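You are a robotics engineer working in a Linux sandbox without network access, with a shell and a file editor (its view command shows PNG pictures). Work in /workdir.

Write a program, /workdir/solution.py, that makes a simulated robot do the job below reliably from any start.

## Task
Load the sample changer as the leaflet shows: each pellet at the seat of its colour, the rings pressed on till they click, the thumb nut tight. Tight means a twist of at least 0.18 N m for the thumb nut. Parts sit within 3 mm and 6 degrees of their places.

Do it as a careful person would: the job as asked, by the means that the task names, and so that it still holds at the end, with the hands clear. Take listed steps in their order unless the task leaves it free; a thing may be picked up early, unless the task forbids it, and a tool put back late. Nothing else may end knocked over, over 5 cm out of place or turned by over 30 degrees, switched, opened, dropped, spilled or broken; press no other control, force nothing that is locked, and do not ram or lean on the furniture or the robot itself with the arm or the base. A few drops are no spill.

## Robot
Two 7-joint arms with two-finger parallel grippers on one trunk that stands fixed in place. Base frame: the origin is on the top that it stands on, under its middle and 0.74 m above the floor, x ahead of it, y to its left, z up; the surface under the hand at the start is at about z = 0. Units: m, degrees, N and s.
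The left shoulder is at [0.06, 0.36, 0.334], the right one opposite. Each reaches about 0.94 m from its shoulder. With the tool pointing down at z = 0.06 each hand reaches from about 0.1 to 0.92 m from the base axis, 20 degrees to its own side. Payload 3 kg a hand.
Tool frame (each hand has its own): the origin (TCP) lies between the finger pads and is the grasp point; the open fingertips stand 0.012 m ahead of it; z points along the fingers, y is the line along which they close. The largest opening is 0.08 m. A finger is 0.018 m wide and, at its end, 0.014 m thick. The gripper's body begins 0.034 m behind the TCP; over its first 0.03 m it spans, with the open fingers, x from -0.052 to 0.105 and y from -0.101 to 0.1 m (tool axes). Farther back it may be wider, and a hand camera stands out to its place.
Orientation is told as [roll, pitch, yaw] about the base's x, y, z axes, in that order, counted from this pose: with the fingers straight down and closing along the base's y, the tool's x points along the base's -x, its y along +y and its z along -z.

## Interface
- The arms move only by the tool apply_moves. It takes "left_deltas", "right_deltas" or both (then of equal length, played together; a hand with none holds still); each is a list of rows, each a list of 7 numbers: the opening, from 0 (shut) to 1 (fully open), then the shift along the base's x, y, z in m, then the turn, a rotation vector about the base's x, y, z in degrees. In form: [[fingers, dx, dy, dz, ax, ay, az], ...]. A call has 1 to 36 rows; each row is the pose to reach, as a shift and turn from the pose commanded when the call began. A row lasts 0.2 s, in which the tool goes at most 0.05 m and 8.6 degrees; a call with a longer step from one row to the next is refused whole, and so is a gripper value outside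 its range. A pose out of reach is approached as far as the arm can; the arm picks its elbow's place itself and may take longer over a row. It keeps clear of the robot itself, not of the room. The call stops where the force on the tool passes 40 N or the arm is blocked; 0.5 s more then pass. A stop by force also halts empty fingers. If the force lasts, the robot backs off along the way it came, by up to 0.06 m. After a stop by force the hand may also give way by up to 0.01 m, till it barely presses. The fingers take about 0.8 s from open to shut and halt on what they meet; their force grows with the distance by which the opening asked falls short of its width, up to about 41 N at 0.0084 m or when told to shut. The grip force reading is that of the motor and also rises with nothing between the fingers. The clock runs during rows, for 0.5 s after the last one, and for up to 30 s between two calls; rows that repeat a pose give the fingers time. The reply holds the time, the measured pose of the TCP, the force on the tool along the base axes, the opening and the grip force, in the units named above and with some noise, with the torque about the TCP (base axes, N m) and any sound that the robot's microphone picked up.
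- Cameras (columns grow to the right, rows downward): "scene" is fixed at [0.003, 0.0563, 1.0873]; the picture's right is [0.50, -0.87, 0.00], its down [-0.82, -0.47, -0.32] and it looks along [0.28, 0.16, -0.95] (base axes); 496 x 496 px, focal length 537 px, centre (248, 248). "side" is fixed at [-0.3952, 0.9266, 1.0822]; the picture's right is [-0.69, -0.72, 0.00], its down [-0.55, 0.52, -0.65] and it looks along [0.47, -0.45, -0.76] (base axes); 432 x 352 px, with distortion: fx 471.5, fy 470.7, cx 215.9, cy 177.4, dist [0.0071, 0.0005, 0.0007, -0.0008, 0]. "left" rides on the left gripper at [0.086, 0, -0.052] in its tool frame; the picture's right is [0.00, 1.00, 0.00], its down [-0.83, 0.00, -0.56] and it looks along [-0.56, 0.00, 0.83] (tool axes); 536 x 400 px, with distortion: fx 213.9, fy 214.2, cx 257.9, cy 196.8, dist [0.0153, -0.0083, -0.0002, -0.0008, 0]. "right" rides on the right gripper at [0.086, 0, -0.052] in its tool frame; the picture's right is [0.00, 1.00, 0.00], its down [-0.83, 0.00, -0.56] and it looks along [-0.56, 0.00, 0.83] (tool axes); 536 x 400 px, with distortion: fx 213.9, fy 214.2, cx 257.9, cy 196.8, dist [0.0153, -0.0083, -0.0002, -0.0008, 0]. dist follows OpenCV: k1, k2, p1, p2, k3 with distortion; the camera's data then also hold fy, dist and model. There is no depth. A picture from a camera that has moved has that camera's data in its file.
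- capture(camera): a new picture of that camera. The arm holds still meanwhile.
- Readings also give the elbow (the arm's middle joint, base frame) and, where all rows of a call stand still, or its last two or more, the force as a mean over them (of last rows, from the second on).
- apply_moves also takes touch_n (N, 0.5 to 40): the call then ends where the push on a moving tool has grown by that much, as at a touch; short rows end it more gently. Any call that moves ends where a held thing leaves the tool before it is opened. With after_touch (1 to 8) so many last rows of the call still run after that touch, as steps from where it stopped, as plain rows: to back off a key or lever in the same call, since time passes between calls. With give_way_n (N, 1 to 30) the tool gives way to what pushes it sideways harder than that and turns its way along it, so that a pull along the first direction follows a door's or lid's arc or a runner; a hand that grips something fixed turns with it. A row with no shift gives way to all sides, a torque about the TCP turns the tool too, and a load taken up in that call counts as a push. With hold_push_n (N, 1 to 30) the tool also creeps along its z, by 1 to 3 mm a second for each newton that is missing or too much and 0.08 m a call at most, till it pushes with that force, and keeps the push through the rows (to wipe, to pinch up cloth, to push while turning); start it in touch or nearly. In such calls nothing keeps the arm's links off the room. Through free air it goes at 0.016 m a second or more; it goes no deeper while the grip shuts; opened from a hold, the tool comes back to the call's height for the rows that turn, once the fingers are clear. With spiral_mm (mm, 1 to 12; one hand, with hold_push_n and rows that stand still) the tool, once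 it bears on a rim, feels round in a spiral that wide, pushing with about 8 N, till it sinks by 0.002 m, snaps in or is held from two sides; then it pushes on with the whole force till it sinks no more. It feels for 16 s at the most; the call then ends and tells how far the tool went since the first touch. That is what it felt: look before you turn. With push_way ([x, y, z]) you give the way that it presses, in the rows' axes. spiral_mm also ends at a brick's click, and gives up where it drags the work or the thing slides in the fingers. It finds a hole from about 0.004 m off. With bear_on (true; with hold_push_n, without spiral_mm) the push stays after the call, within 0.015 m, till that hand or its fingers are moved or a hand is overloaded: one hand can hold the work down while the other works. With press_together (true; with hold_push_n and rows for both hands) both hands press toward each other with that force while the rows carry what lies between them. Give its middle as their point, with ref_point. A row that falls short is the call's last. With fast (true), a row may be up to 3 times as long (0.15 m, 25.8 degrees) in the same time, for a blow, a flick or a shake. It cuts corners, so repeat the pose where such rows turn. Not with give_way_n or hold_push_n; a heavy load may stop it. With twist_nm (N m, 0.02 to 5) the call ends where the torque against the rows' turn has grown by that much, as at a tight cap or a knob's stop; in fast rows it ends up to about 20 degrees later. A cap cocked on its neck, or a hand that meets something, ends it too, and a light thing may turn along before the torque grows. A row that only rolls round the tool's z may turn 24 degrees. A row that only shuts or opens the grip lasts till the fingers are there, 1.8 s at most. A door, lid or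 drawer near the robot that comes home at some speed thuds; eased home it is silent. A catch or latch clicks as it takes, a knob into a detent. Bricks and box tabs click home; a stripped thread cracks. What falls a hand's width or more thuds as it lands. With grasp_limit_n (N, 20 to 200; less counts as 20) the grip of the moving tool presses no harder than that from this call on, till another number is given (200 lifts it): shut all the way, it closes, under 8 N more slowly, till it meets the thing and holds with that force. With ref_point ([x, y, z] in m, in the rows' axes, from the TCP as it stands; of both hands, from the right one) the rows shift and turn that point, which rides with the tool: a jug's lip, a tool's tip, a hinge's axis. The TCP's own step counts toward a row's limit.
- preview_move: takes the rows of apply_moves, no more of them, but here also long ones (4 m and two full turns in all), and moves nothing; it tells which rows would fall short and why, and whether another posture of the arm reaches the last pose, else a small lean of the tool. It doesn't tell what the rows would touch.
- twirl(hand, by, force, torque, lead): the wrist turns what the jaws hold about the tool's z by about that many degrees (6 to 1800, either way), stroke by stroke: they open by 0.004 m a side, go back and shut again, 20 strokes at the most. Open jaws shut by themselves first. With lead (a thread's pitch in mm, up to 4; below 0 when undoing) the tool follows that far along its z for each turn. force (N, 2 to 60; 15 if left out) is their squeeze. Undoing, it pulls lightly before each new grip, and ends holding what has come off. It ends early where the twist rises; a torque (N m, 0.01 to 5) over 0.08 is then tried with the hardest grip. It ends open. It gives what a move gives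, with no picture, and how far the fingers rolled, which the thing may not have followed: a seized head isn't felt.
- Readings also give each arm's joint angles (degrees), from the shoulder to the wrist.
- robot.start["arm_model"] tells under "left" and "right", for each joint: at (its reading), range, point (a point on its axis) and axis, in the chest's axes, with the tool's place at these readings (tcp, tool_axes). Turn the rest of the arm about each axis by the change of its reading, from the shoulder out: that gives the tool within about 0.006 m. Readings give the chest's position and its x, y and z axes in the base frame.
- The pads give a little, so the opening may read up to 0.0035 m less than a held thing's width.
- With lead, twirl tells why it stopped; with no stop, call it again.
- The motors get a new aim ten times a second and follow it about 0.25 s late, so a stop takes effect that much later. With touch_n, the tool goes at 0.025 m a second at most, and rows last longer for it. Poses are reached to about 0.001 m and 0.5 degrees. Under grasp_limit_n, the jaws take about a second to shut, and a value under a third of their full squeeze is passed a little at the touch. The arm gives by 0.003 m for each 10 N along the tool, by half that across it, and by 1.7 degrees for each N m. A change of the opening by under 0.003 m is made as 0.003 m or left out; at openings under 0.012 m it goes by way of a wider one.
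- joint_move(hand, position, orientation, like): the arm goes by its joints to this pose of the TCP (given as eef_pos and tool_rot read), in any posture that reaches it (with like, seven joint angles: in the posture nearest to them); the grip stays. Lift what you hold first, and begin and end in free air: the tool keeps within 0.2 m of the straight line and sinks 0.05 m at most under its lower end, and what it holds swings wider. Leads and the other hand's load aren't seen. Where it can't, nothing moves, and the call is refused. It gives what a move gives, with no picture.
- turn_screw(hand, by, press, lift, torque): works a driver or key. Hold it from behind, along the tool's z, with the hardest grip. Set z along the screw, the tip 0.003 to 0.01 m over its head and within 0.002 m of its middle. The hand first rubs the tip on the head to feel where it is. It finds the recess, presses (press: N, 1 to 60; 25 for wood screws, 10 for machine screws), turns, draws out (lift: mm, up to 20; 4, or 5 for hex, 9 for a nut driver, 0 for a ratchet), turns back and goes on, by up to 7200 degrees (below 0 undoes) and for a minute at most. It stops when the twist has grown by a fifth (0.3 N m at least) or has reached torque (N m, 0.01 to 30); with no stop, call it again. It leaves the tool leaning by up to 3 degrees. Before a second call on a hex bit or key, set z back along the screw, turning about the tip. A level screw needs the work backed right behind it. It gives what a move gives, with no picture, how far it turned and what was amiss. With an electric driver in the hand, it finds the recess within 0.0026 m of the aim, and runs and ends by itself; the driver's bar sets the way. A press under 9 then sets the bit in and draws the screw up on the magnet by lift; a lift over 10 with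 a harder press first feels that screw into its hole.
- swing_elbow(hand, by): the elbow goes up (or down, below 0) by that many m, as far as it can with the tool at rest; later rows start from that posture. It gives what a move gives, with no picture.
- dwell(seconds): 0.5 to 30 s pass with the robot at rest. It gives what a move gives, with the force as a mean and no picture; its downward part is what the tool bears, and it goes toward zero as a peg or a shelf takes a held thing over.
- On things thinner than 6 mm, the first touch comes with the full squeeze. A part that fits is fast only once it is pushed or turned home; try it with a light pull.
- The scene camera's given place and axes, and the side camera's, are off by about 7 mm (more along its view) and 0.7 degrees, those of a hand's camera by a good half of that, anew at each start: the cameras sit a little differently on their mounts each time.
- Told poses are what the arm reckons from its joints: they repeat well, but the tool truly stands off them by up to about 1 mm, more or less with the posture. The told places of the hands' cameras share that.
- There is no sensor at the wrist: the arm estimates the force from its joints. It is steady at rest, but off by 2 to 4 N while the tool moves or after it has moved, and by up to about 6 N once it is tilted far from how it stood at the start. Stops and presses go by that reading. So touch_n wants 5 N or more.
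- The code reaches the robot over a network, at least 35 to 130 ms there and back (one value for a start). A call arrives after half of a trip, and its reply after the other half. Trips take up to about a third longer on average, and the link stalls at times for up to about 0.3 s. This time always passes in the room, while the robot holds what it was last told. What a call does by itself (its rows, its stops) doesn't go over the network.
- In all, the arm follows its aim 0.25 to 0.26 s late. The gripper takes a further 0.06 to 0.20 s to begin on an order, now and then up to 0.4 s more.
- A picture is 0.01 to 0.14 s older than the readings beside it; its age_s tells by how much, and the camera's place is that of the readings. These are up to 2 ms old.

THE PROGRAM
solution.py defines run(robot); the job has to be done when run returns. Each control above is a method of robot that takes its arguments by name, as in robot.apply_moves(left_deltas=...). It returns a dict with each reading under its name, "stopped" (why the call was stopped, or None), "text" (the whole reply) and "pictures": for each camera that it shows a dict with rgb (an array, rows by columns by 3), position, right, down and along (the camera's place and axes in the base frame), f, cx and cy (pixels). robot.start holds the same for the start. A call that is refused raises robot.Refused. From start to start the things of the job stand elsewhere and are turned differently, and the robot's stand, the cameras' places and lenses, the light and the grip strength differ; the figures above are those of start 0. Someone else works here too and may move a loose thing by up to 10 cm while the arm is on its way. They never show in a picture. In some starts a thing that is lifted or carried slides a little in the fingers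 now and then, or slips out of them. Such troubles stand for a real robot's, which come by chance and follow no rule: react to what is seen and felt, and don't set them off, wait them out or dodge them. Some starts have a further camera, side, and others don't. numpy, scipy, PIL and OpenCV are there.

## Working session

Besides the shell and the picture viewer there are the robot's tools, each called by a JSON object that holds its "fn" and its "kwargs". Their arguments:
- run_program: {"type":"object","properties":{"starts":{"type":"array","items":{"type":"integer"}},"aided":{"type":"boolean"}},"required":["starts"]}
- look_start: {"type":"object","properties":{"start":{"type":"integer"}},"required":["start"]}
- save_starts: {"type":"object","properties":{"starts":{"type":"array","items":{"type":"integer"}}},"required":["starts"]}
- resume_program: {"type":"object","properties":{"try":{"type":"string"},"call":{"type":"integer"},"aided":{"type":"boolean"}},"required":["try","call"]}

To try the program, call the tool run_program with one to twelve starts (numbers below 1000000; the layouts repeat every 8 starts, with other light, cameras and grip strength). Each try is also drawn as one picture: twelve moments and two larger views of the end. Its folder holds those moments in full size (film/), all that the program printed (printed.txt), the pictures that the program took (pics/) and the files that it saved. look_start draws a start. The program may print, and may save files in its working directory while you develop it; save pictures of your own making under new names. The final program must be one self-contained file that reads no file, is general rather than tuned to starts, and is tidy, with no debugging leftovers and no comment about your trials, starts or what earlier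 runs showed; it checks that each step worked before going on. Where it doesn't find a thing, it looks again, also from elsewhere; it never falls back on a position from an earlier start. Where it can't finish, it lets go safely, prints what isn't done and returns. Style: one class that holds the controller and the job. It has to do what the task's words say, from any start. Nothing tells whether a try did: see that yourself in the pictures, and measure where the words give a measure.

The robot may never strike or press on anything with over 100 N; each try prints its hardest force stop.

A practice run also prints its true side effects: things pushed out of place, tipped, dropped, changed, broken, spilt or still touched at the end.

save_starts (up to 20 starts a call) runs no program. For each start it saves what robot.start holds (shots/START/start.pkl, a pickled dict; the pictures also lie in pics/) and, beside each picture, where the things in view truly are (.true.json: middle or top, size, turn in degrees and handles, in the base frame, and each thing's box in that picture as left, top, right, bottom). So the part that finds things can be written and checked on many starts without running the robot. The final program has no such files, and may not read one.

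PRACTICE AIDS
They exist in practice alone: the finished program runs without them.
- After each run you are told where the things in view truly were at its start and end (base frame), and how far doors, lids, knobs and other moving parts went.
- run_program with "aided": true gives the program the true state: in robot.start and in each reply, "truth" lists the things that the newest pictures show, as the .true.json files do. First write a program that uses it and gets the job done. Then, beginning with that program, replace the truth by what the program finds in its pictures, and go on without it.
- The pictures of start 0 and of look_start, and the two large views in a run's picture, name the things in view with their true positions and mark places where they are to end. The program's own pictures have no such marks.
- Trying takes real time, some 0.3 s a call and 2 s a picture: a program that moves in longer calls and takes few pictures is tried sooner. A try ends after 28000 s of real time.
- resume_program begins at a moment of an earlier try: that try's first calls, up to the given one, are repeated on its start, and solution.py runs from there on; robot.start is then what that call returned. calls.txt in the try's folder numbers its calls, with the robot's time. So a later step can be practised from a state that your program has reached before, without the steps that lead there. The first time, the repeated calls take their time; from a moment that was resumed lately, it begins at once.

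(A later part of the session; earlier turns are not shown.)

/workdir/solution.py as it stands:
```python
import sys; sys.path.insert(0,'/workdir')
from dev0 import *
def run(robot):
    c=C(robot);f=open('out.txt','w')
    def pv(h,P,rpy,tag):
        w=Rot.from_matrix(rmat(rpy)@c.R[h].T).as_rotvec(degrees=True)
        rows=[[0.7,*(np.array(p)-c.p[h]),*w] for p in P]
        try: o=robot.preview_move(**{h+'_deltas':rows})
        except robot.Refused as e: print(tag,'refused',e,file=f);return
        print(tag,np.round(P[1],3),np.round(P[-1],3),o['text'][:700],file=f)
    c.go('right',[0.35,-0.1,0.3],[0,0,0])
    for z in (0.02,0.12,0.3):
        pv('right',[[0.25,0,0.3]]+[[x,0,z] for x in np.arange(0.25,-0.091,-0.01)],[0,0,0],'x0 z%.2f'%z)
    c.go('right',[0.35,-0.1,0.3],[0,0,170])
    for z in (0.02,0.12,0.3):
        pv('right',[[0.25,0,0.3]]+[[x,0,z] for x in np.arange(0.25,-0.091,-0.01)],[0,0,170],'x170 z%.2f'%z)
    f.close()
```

```bash
cd /workdir && ls && wc src/* && cat build.py && cat src/a_head.py src/a_const.py src/a_init.py
```

```text
__pycache__
ba.py
ba2.py
build.py
chk.py
chk2.py
dev0.py
dims.py
geo.py
hist.py
k0.py
kt.py
kt2.py
lib.py
mont.py
off.py
pics
pp.py
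runs
shots
show.py
solution.py
src
st1.py
start0
t_ch.py
t_d2.py
t_det.py
t_dim.py
t_leaf.py
t_plan.py
t_plan2.py
t_pole.py
t_room.py
t_stat.py
t_tab.py
tmp
topview.py
truth.py
v1.py
   44   450  3184 src/a_const.py
   45   366  2376 src/a_head.py
   40   164  1853 src/a_init.py
  100   691  5160 src/b_kin.py
  228  1535 13106 src/c_view.py
  376  2506 21752 src/d_find.py
  206  1337 11558 src/e_plan.py
 1039  7049 58989 total
import sys,os
ORDER=['a_head','a_const','a_init','b_kin','c_view','d_find','e_plan','f_move','g_job']
def source(): return ''.join(open(f'/workdir/src/{n}.py').read() for n in ORDER if os.path.exists(f'/workdir/src/{n}.py'))
if __name__=='__main__':
    open('/workdir/solution.py','w').write(source())
"""Loads the sample changer: cups, pellets, snap rings, spacer, dust cover, thumb nut.

Lengths are in m and angles in radians unless a name or the robot's interface says degrees.
"""
from types import SimpleNamespace as Bag

import cv2
import numpy as np
from scipy.ndimage import maximum_filter
from scipy.optimize import least_squares, linear_sum_assignment
from scipy.sparse.csgraph import dijkstra
from scipy.spatial.distance import cdist
from scipy.spatial.transform import Rotation

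HANDS = ("left", "right")
UP = np.array([0.0, 0.0, 1.0])
TOOL_DOWN = np.diag([-1.0, 1.0, -1.0])

# The right arm stretched straight up, seen from its shoulder; the left arm is its mirror image.
JOINT_AXES = "zyzyzyz"
UPPER_ARM, ELBOW_OFFSET, FOREARM = 0.316, 0.0825, 0.384
JOINT_POINTS = np.array([[0, 0, 0], [0, 0, 0], [0, 0, UPPER_ARM], [ELBOW_OFFSET, 0, UPPER_ARM],
                         [0, 0, 0.7], [0, 0, 0.7], [-0.088, 0, 0.7]])
TOOL_POINT = np.array([-0.088, 0.0, 0.907])
# Balls that enclose the links: link, x, y, z, radius.
ARM_BALLS = np.array([
    [0, 0, 0, -0.16, 0.062], [0, 0, -0.01, -0.105, 0.064], [0, 0, -0.04, -0.05, 0.064],
    [0, 0, -0.025, 0, 0.06], [0, 0, -0.075, 0, 0.06],
    [1, 0, 0.025, 0, 0.06], [1, 0, 0.075, 0, 0.06], [1, 0, 0.04, 0.05, 0.064],
    [1, 0, 0.01, 0.105, 0.064], [1, 0, 0, 0.16, 0.062],
    [2, 0, 0, 0.215, 0.062], [2, 0.025, 0.015, 0.26, 0.063], [2, 0.055, 0.035, 0.29, 0.06],
    [2, 0.0825, 0.06, 0.316, 0.057], [2, 0.0825, 0, 0.316, 0.062],
    [3, 0.0825, -0.06, 0.316, 0.057], [3, 0.05, -0.035, 0.348, 0.06], [3, 0.015, -0.01, 0.39, 0.063],
    [4, 0, 0, 0.445, 0.062], [4, 0, 0.015, 0.495, 0.06], [4, 0, 0.055, 0.54, 0.047],
    [4, 0, 0.08, 0.59, 0.044], [4, 0, 0.085, 0.64, 0.046], [4, 0, 0.08, 0.7, 0.055],
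    [4, 0, 0.035, 0.7, 0.056],
    [5, 0, -0.008, 0.7, 0.056], [5, -0.045, -0.005, 0.695, 0.056], [5, -0.088, 0, 0.655, 0.052],
    [5, -0.088, 0, 0.715, 0.051]])
# Balls that enclose the gripper and its camera, in the tool frame: x, y, z, radius.
HAND_BALLS = np.array(
    [[0, 0, -0.135, 0.05], [0, 0.06, -0.118, 0.038], [0, -0.06, -0.118, 0.038],
     [-0.043, 0, -0.072, 0.02], [-0.043, 0, -0.092, 0.02], [0.055, 0, -0.073, 0.018], [0.09, 0, -0.06, 0.023]]
    + [[0, y, -0.082, 0.036] for y in np.linspace(-0.075, 0.075, 6)]
    + [[0, y, -0.053, 0.022] for y in np.linspace(-0.083, 0.083, 9)])
WRIST_BALL = 23
# Balls for one finger, with y counted from its pad: a coarse set to plan with, a close one to mask pictures.
FINGER_BALLS = np.array([[0, 0.007, 0.002, 0.0115], [0, 0.01, -0.012, 0.013], [0, 0.02, -0.027, 0.017]])
FINGER_OUTLINE = np.array(
    [[x, 0.0075, z, 0.009] for x in (-0.004, 0.004) for z in (0.007, -0.002, -0.009)]
    + [[x, y, z, 0.012] for x in (-0.004, 0.004) for y, z in ((0.014, -0.017), (0.022, -0.027), (0.03, -0.036))])
# The stand between the arms with its mast, and the foot of an arm as seen from below its shoulder.
STAND_BALLS = np.array(
    [[0, 0, 0, 0.052], [0, 0, 0.026, 0.053], [0, 0, 0.05, 0.046], [0, 0, 0.075, 0.033], [-0.076, 0, 0.103, 0.03]]
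    + [[x, y, 0.095, 0.017] for x in np.linspace(-0.088, 0.064, 9) for y in (-0.013, 0.013)]
    + [[-0.207 * (z - 0.1), 0, z, 0.021] for z in np.arange(0.11, 0.86, 0.02)] + [[-0.13, 0, 0.93, 0.09]])
FOOT_BALLS = np.array([[0, 0, z, max(0.061, 0.075 - 0.11 * z)] for z in np.arange(0, 0.34, 0.033)]
                      + [[x, y, 0.02, 0.066] for x in (-0.05, -0.095) for y in (-0.035, 0.035)]
                      + [[-0.06, 0, 0.06, 0.07]])

TABLE_SIZE = (0.85, 1.36)
TABLE_TINT = 0.33
LEAFLET_SIZE = (0.42, 0.148, 0.262)
EDGE_FLOOR = 0.2

PLATE_RADIUS, PLATE_TOP, SEAT_TOP, STUD_TOP = 0.09, 0.0303, 0.035, 0.091
SEAT_CIRCLE, SEAT_INNER, SEAT_OUTER = 0.061, 0.0203, 0.0255
HUES = {"red": 3, "yellow": 48, "green": 135, "blue": 215, "purple": 283}
# Each part as it stands: its size, the height of the grasp point, the height of its foot when in place,
# a radius at which its top shows its colour, the height of its wall, the least match that counts, its rims.
# A rim is radius, height and the side that shows (0 all round, 1 the near, -1 the far one).
SHAPES = {
    "cup": Bag(radius=0.02, height=0.02, grasp=0.0185, rest=0.0303, face=0.007, wall=0.014, least=0.52,
               rims=[(0.0175, 0.0197, 0), (0.01345, 0.0196, 0), (0.0199, 0.0141, 1), (0.02, 0, 1)]),
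    "pellet": Bag(radius=0.013, height=0.012, grasp=0.0175, rest=0.0463, face=0.007, wall=0.012, least=0.75,
                  rims=[(0.0127, 0.0116, -1), (0.0127, 0.0003, 1)]),
    "ring": Bag(radius=0.021, height=0.017, grasp=0.016, rest=0.0435, face=0.0158, wall=0.017, least=0.66,
                rims=[(0.02095, 0.0169, 0), (0.0104, 0.0169, 0), (0.021, 0.0006, 1)]),
    "spacer": Bag(radius=0.011, height=0.034, grasp=0.032, rest=0.0303, face=0.008, wall=0.034, least=0.6,
                  rims=[(0.0109, 0.034, 0), (0.00425, 0.0334, 0), (0.011, 0.0008, 1)]),
    "cover": Bag(radius=0.0158, height=0.018, grasp=0.018, rest=0.0643, face=0.0105, wall=0.018, least=0.6,
                 rims=[(0.01575, 0.018, 0), (0.0045, 0.018, 0), (0.0158, 0.004, 1)]),
    "nut": Bag(radius=0.015, height=0.019, grasp=0.016, rest=0.0823, face=0.007, wall=0.016, least=0.7,
               rims=[(0.0129, 0.019, 0), (0.0147, 0.0005, 1)])}
COVER_RADIUS, CARD_TOP = 0.088, 0.006

# The least room that an arm leaves to the wall, the leaflet, the other arm and the rest of the robot.
WALL_MARGIN, LEAFLET_MARGIN, ARM_MARGIN, BODY_MARGIN = 0.04, 0.015, 0.02, 0.007
FULL_OPENING = 0.08
JOINT_WEIGHTS = np.array([1, 1, 0.8, 0.8, 0.5, 0.5, 0.25])


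class SampleChangerJob:
    """Controller and job."""

    def __init__(self, robot):
        self.robot = robot
        self.gains = {}
        self.table = self.leaflet = self.changer = None
        self.cells = self.seen = None
        self.random = np.random.default_rng(0)
        self.parts = []
        self.sites = [[] for _ in range(6)]
        start = robot.start
        self.arms = {}
        for name in HANDS:
            model = start["arm_model"][name]
            limits = np.radians(model["range"])
            shoulder = np.array(model["point"][0]) + start["chest position"]
            self.arms[name] = Bag(name=name, mirror=np.array([1, -1 if name == "left" else 1, 1.0]),
                                  shoulder=shoulder, low=limits[:, 0], high=limits[:, 1],
                                  foot=FOOT_BALLS + [shoulder[0], shoulder[1], 0, 0],
                                  calibration=np.zeros(6), calibrated=False, held=None, fingers=1.0,
                                  stations=None)
        self.read(start)
        for arm in self.arms.values():
            picture = start["pictures"][arm.name]
            arm.mount_pos = arm.rot.T @ (np.array(picture["position"]) - arm.pos)
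            arm.mount_rot = arm.rot.T @ self.camera_axes(picture)

    def read(self, reply):
        """Takes over the readings of a reply."""
        for name, arm in self.arms.items():
            if name + "_eef_pos" in reply:
                arm.pos = np.array(reply[name + "_eef_pos"], float)
                arm.rot = Rotation.from_euler("xyz", reply[name + "_tool_rot"], degrees=True).as_matrix() @ TOOL_DOWN
                arm.q = np.radians(reply[name + "_joint angles"])
                arm.width = reply[name + "_gripper_width"]
                arm.force = np.array(reply[name + "_ft_force"], float)
        return reply
```

```bash
cd /workdir && cat src/b_kin.py src/c_view.py
```

```text
    # ---------------------------------------------------------------- kinematics

    @staticmethod
    def turn(axis, angle):
        """Rotation matrices about a coordinate axis, for one angle or an array of them."""
        angle = np.asarray(angle, float)
        k = "xyz".index(axis)
        i, j = (k + 1) % 3, (k + 2) % 3
        rot = np.zeros(angle.shape + (3, 3))
        rot[..., k, k] = 1
        rot[..., i, i] = rot[..., j, j] = np.cos(angle)
        rot[..., j, i] = np.sin(angle)
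        rot[..., i, j] = -rot[..., j, i]
        return rot

    def attitude(self, yaw, pitch=0.0):
        """Tool axes with the camera looking toward yaw; a positive pitch leans it to look more steeply."""
        return self.turn("z", yaw) @ self.turn("y", pitch) @ TOOL_DOWN

    def links(self, q):
        """Rotation and shift of each link from the stretched pose, for postures q (n by 7)."""
        rot, shift = np.tile(np.eye(3), (len(q), 1, 1)), np.zeros((len(q), 3))
        rots, shifts = [], []
        for i, axis in enumerate(JOINT_AXES):
            turned = rot @ self.turn(axis, q[:, i])
            shift = shift + (rot - turned) @ JOINT_POINTS[i]
            rot = turned
            rots.append(rot)
            shifts.append(shift)
        return np.stack(rots, 1), np.stack(shifts, 1)

    def tool_pose(self, arm, q):
        rots, shifts = self.links(q)
        pos = (rots[:, 6] @ TOOL_POINT + shifts[:, 6]) * arm.mirror + arm.shoulder
        return pos, rots[:, 6] * np.outer(arm.mirror, arm.mirror)

    def postures(self, arm, pos, rot, spacing=0.25):
        """Postures for a pose of the tool, spaced along the swing of the elbow; the last joint may be out of range."""
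        q7 = np.radians(np.arange(-180, 180, 0.5))
        rot6 = (rot * np.outer(arm.mirror, arm.mirror)) @ self.turn("z", -q7)
        wrist = (pos - arm.shoulder) * arm.mirror - rot6 @ (TOOL_POINT - JOINT_POINTS[5])
        a, b, c = ELBOW_OFFSET, UPPER_ARM, FOREARM
        bend = ((wrist ** 2).sum(1) - 2 * a * a - b * b - c * c) / (2 * np.hypot(b * c - a * a, a * (b + c)))
        q4 = np.arctan2(a * (b + c), b * c - a * a) + np.arccos(bend.clip(-1, 1))
        u, v = a * np.cos(q4) - b * np.sin(q4) - a, a * np.sin(q4) + b * np.cos(q4) + c
        local = np.einsum("nji,nj->ni", rot6, wrist)
        sine = -local[:, 1] / u
        first = np.arcsin(sine.clip(-1, 1))
        found = []
        for q5 in (first, np.pi - first):
            q6 = np.arctan2(u * np.cos(q5), v) - np.arctan2(local[:, 0], local[:, 2])
            rot3 = rot6 @ self.turn("y", -q6) @ self.turn("z", -q5) @ self.turn("y", -q4)
            for side in (1, -1):
                found.append(np.c_[np.arctan2(side * rot3[:, 1, 2], side * rot3[:, 0, 2]),
                                   side * np.arccos(rot3[:, 2, 2].clip(-1, 1)),
                                   np.arctan2(side * rot3[:, 2, 1], -side * rot3[:, 2, 0]), q4, q5, q6, q7])
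        q = (np.vstack(found) - arm.low) % (2 * np.pi) + arm.low
        q = q[np.tile((abs(bend) < 1) & (abs(sine) < 1), 4) & (self.leeway(arm, q, 6) > 0.04)]
        q = q[np.argsort(abs(np.sin(q[:, 4] / 2)))]
        kept = []
        while len(q):
            kept.append(q[0])
            q = q[abs(q - q[0])[:, :6].max(1) > spacing]
        return np.reshape(kept, (-1, 7))

    @staticmethod
    def leeway(arm, q, joints=7):
        """The least angle by which a joint can still turn."""
        return np.minimum(q - arm.low, arm.high - q)[:, :joints].min(1)

    def rolled(self, arm, q, step=12):
        """Each posture with the last joint at angles all over its range."""
        rolls = np.arange(arm.low[6] + 0.12, arm.high[6] - 0.11, np.radians(step))
        return np.c_[np.repeat(q[:, :6], len(rolls), 0), np.tile(rolls, len(q))]

    def jacobian(self, q):
        rots, shifts = self.links(q)
        axes = np.stack([rots[:, i, :, "xyz".index(axis)] for i, axis in enumerate(JOINT_AXES)], 1)
        points = np.einsum("nijk,ik->nij", rots, JOINT_POINTS) + shifts
        tip = rots[:, 6] @ TOOL_POINT + shifts[:, 6]
        return np.concatenate([np.cross(axes, tip[:, None] - points), axes], 2).transpose(0, 2, 1)

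    def follow(self, arm, q, shift, steps=4):
        """The postures that the least joint motion leads to while the tool is shifted in a straight line."""
        twist = np.zeros((len(q), 6, 1))
        twist[:, :3, 0] = shift * arm.mirror / steps
        for _ in range(steps):
            jac = self.jacobian(q)
            gram = jac @ jac.transpose(0, 2, 1) + 1e-5 * np.eye(6)
            q = q + (jac.transpose(0, 2, 1) @ np.linalg.solve(gram, twist))[..., 0]
        return q

    def balls(self, arm, q):
        """Centres and radii of the balls that enclose an arm and its gripper, without the fingers."""
        rots, shifts = self.links(q)
        link = np.r_[ARM_BALLS[:, 0].astype(int), np.full(len(HAND_BALLS), 6)]
        local = np.vstack([ARM_BALLS[:, 1:4], HAND_BALLS[:, :3] + TOOL_POINT])
        centres = np.einsum("nbjk,bk->nbj", rots[:, link], local) + shifts[:, link]
        return centres * arm.mirror + arm.shoulder, np.r_[ARM_BALLS[:, 4], HAND_BALLS[:, 3]]


    # ---------------------------------------------------------------- pictures

    @staticmethod
    def white_balance(rgb):
        """Channel gains that make grey things grey, from the two commonest tints: grey and the blue top."""
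        logs = np.log(cv2.GaussianBlur(rgb.astype(np.float32), (0, 0), 1.5).reshape(-1, 3) + 4)
        tint = logs[:, 2] - logs[:, 0]
        casts = np.arange(-0.3, 0.3, 0.005)
        sample = tint[::7, None]
        grey = np.exp(-((sample - casts) / 0.04) ** 2).mean(0)
        blue = np.exp(-((sample - casts - TABLE_TINT) / 0.06) ** 2).mean(0)
        cast = casts[np.argmax(np.log(grey + 0.004) + np.log(blue + 0.004) - ((casts + 0.04) / 0.2) ** 2)]
        neutral = np.median(logs[abs(tint - cast) < 0.05] - logs[abs(tint - cast) < 0.05, 1:2], axis=0)
        return np.exp(neutral.mean() - neutral).astype(np.float32)

    @staticmethod
    def camera_axes(picture):
        u, _, vt = np.linalg.svd(np.array([picture["right"], picture["down"], picture["along"]]).T)
        return u @ vt

    def make_view(self, name, picture):
        """A picture with its camera's pose, its edges and the pixels that the robot doesn't hide."""
        if name not in self.gains:
            self.gains[name] = self.white_balance(picture["rgb"])
        image = picture["rgb"].astype(np.float32) * self.gains[name]
        view = Bag(name=name, image=image, smooth=cv2.GaussianBlur(image, (0, 0), 0.7),
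                   pos=np.array(picture["position"]), rot=self.camera_axes(picture),
                   focal=np.array([picture["f"], picture.get("fy", picture["f"])]),
                   centre=np.array([picture["cx"], picture["cy"]]) - 0.5,
                   dist=np.array(picture.get("dist", np.zeros(5))))
        if name in HANDS:
            arm = self.arms[name]
            view.tool_pos, view.tool_rot = arm.pos.copy(), view.rot @ arm.mount_rot.T
            self.pose_camera(view, arm.calibration)
        view.flow = self.edge_field(view.smooth)
        view.past_fingers = self.unhidden(view, *self.robot_balls(name))
        view.clear = view.past_fingers.copy()
        for arm in self.arms.values():
            if arm.held:
                load = self.load_balls(arm.held, sheet=False)
                view.clear *= self.unhidden(view, arm.pos + load[:, :3] @ arm.rot.T, load[:, 3])
        return view

    def pose_camera(self, view, calibration):
        """Sets a hand camera's pose from the tool's, with a small shift and turn of the camera on its mount."""
        arm = self.arms[view.name]
        view.pos = view.tool_pos + view.tool_rot @ (arm.mount_pos + calibration[:3])
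        view.rot = view.tool_rot @ Rotation.from_rotvec(calibration[3:]).as_matrix() @ arm.mount_rot

    @staticmethod
    def edge_field(image, floor=EDGE_FLOOR):
        """Per pixel a complex number: twice the gradient's angle, and a length that tends to 1 on edges."""
        root = np.sqrt(image.clip(0) + 6)
        grad = cv2.Sobel(root, -1, 1, 0, scale=1 / 8) + 1j * cv2.Sobel(root, -1, 0, 1, scale=1 / 8)
        field = (grad ** 2).sum(2)
        return (field / (abs(field) + floor ** 2)).astype(np.complex64)

    @staticmethod
    def project(view, points):
        """Pixel column and row of points; far outside the picture for those beside or behind the camera."""
        local = (points - view.pos) @ view.rot
        depth = np.maximum(local[..., 2], 1e-6)
        x, y = local[..., 0] / depth, local[..., 1] / depth
        x, y = x.clip(-2, 2), y.clip(-2, 2)
        k1, k2, p1, p2, k3 = view.dist
        r2 = x * x + y * y
        scale = 1 + r2 * (k1 + r2 * (k2 + r2 * k3))
        bent = np.stack([x * scale + 2 * p1 * x * y + p2 * (r2 + 2 * x * x),
                         y * scale + p1 * (r2 + 2 * y * y) + 2 * p2 * x * y], -1)
        return np.where(local[..., 2:] > 1e-6, bent * view.focal + view.centre, -100.0)

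    @staticmethod
    def rays(view, pixels):
        matrix = np.array([[view.focal[0], 0, view.centre[0]], [0, view.focal[1], view.centre[1]], [0, 0, 1]])
        flat = cv2.undistortPoints(np.array(pixels, float).reshape(-1, 1, 2), matrix, view.dist)[:, 0]
        rays = np.c_[flat, np.ones(len(flat))] @ view.rot.T
        return rays / np.linalg.norm(rays, axis=1)[:, None]

    @staticmethod
    def sample(image, pixels):
        """Interpolated values of an image at an array of pixels; zero outside."""
        if np.iscomplexobj(image):
            pair = SampleChangerJob.sample(image.view(np.float32).reshape(image.shape + (2,)), pixels)
            return pair[..., 0] + 1j * pair[..., 1]
        flat = pixels.reshape(-1, 2).astype(np.float32)
        padded = np.vstack([flat, np.zeros((-len(flat) % 1024 or 1024, 2), np.float32)]).reshape(-1, 1024, 2)
        values = cv2.remap(image, padded, None, cv2.INTER_LINEAR)
        return values.reshape((-1,) + image.shape[2:])[:len(flat)].reshape(pixels.shape[:-1] + image.shape[2:])

    def robot_balls(self, camera):
        """Centres and radii of balls round all of the robot that can get in a camera's way."""
        centres, radii = [STAND_BALLS[:, :3]], [STAND_BALLS[:, 3]]
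        for arm in self.arms.values():
            own = arm.name == camera
            body, size = self.balls(arm, arm.q[None])
            fingers = self.finger_balls(arm.width, fine=own)
            keep = slice(WRIST_BALL if own else None)
            centres += [body[0, keep], arm.foot[:, :3], arm.pos + fingers[:, :3] @ arm.rot.T]
            radii += [size[keep], arm.foot[:, 3], fingers[:, 3]]
        return np.vstack(centres), np.concatenate(radii)

    def unhidden(self, view, centres, radii):
        """1 for the pixels that none of the balls covers, else 0."""
        centres = centres - view.pos
        outside = np.linalg.norm(centres, axis=1) > radii + 0.005
        centres, radii = centres[outside], radii[outside]
        rows, cols = view.image.shape[:2]
        grid = np.stack(np.meshgrid(np.arange(1.5, cols, 4), np.arange(1.5, rows, 4)), -1)
        along = self.rays(view, grid) @ centres.T
        hidden = ((along > 0) & ((centres ** 2).sum(1) - along ** 2 < radii ** 2)).any(1)
        clear = cv2.resize((~hidden).reshape(grid.shape[:2]).astype(np.float32), None, fx=4, fy=4)[:rows, :cols]
        clear[:2] = clear[-2:] = clear[:, :2] = clear[:, -2:] = 0
        return np.ascontiguousarray(clear)

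    @staticmethod
    def finger_balls(width, fine=False):
        """Balls that enclose both fingers at an opening, in the tool frame."""
        balls = (FINGER_OUTLINE if fine else FINGER_BALLS) + [0, width / 2, 0, 0]
        return np.vstack([balls, balls * [1, -1, 1, 1]])

    @staticmethod
    def grid(centre, half, step, z):
        """Points of a level square; the first index runs along y, the second along x."""
        line = np.arange(-half, half + step / 2, step)
        x, y = np.meshgrid(centre[0] + line, centre[1] + line)
        return np.stack([x, y, np.full_like(x, z)], -1)

    @staticmethod
    def grain(view, points):
        """The length on a level surface that one pixel spans at these points, along the line of sight."""
        sight = points - view.pos
        depth = np.maximum(sight @ view.rot[:, 2], 0)
        return np.sqrt(depth * np.linalg.norm(sight, axis=-1)) * np.linalg.norm(sight, axis=-1) / (
            np.maximum(-sight[..., 2], 1e-3) * view.focal[0])

    # ---------------------------------------------------------------- table, wall and leaflet

    def table_seen(self, views, points):
        """Per point, in how many views the table's top shows behind it, and in how many something else."""
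        table, other = np.zeros(points.shape[:-1], np.float32), np.zeros(points.shape[:-1], np.float32)
        for view in views:
            logs = np.log(cv2.medianBlur(view.smooth, 5) + 4)
            tint = logs[..., 2] - logs[..., 0]
            green = logs[..., 1] - (logs[..., 0] + logs[..., 2]) / 2
            blue = (abs(tint - TABLE_TINT - 0.04) < 0.19) & (abs(green) < 0.1)
            blue = cv2.morphologyEx(blue.astype(np.float32), cv2.MORPH_OPEN, np.ones((7, 7), np.uint8))
            pixels = self.project(view, points)
            steep = (view.pos[2] - points[..., 2]) > 0.22 * np.linalg.norm(view.pos - points, axis=-1)
            usable = (self.sample(view.clear, pixels) > 0.99) & steep
            shows = self.sample(blue, pixels) > 0.5
            table += usable & shows
            other += usable & ~shows
        return table, other

    def find_wall(self, views):
        """Fits the table's top to the views; the wall stands along its far edge."""
        step = 0.01
        points = self.grid((0.3, 0), 1.3, step, 0)
        table, other = self.table_seen(views, points)
        evidence = np.minimum(table, 2) - 0.25 * np.minimum(other, 3) * (table == 0)
        middle = (len(points) - 1) / 2
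        best = -np.inf
        for degrees in np.arange(-80, 80, 1.0):
            matrix = cv2.getRotationMatrix2D((middle, middle), degrees, 1)
            box = tuple(int(round(side / step)) for side in TABLE_SIZE)
            score = cv2.boxFilter(cv2.warpAffine(evidence.astype(np.float32), matrix, evidence.shape), -1, box,
                                  borderType=cv2.BORDER_CONSTANT)
            _, top, _, place = cv2.minMaxLoc(score)
            if top > best:
                best = top
                axes = self.turn("z", np.radians(degrees))
                self.table = Bag(yaw=np.radians(degrees), axes=axes,
                                 centre=[0.3, 0, 0] + axes @ np.r_[np.array(place) - middle, 0] * step)
        cells = self.grid((0, 0), max(TABLE_SIZE) / 2, 0.025, 0.015).reshape(-1, 3)
        cells = cells @ self.table.axes.T + self.table.centre
        self.cells = cells[self.on_table(cells)]
        self.seen = np.ones(len(self.cells))

    def on_table(self, points, margin=0.0):
        local = (points - self.table.centre) @ self.table.axes
        return (abs(local[..., :2]) < np.array(TABLE_SIZE) / 2 - margin).all(-1)

    def find_leaflet(self, views):
        """Finds the leaning sheet as the slope behind which no view shows the table, then fits its borders."""
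        step, (width, depth, height) = 0.008, LEAFLET_SIZE
        levels = np.linspace(0.01, height - 0.04, 6)
        feet = self.grid((0, 0), 0.72, step, 0) @ self.table.axes.T + self.table.centre
        free = [(self.table_seen(views, feet + z * UP)[0] > 0).astype(np.float32) for z in levels]
        found = []
        for angle in np.radians(np.arange(-40, 40.1, 2.0)):
            local = self.grid((0, 0), 0.32, step, 0) @ self.turn("z", angle)
            score = 0
            for z, layer in zip(levels, free):
                ahead, beside = z * depth / height - local[..., 0], abs(local[..., 1]) - width / 2
                sheet = (abs(ahead) < 0.008) & (beside < -0.008)
                front = (abs(ahead - 0.028) < 0.008) & (beside < 0)
                sides = (abs(ahead) < 0.02) & (abs(beside - 0.02) < 0.012)
                kernel = front / front.sum() + 0.5 * sides / sides.sum() - 1.5 * sheet / sheet.sum()
                score = score + cv2.filter2D(layer, -1, kernel.astype(np.float32), borderType=cv2.BORDER_CONSTANT)
            _, top, _, (col, row) = cv2.minMaxLoc(np.where(self.on_table(feet, 0.1), score, -9))
            found.append((top / len(levels), *feet[row, col, :2], angle + self.table.yaw))
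        score, *pose = max(found)
        if score < 0.3:
            return
        corners = np.array([[0, width / 2, 0.005], [0, -width / 2, 0.005],
                            [depth, -width / 2, height], [depth, width / 2, height]])
        borders = np.repeat(np.roll(corners, -1, 0) - corners, 30, 0)
        points = np.repeat(corners, 30, 0) + borders * np.tile(np.linspace(0.03, 0.97, 30), 4)[:, None]
        plain = [Bag(**vars(view) | {"smooth": cv2.medianBlur(view.image.clip(0, 255).astype(np.uint8), 7)
                                     .astype(np.float32)}) for view in views]
        pose, _, _ = self.fit(plain, lambda view, _: (points, borders), self.image_on_table, pose,
                              (0.02, 0.02, 0.08), (12, 9, 7, 5, 4))
        self.leaflet = Bag(foot=np.r_[pose[:2], 0], axes=self.turn("z", pose[2]))

    def image_on_table(self, view, pose, points):
        """Pixels of the points of a thing that stands at x, y, turned by an angle."""
        return self.project(view, points @ self.turn("z", pose[2]).T + [pose[0], pose[1], 0])

    def behind_leaflet(self, view, points):
        """Whether the sheet stands between the camera and the points."""
        if self.leaflet is None:
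            return np.zeros(points.shape[:-1], bool)
        width, depth, height = LEAFLET_SIZE
        eye, local = ((p - self.leaflet.foot) @ self.leaflet.axes for p in (view.pos, points))
        front_eye, front = (p @ [-height, 0, depth] - 0.003 for p in (eye, local))
        cross = eye + (local - eye) * (front_eye / (front_eye - front + 1e-12))[..., None]
        return (front_eye * front < 0) & (abs(cross[..., 1]) < width / 2 + 0.012) & (cross[..., 2] < height + 0.02)
```

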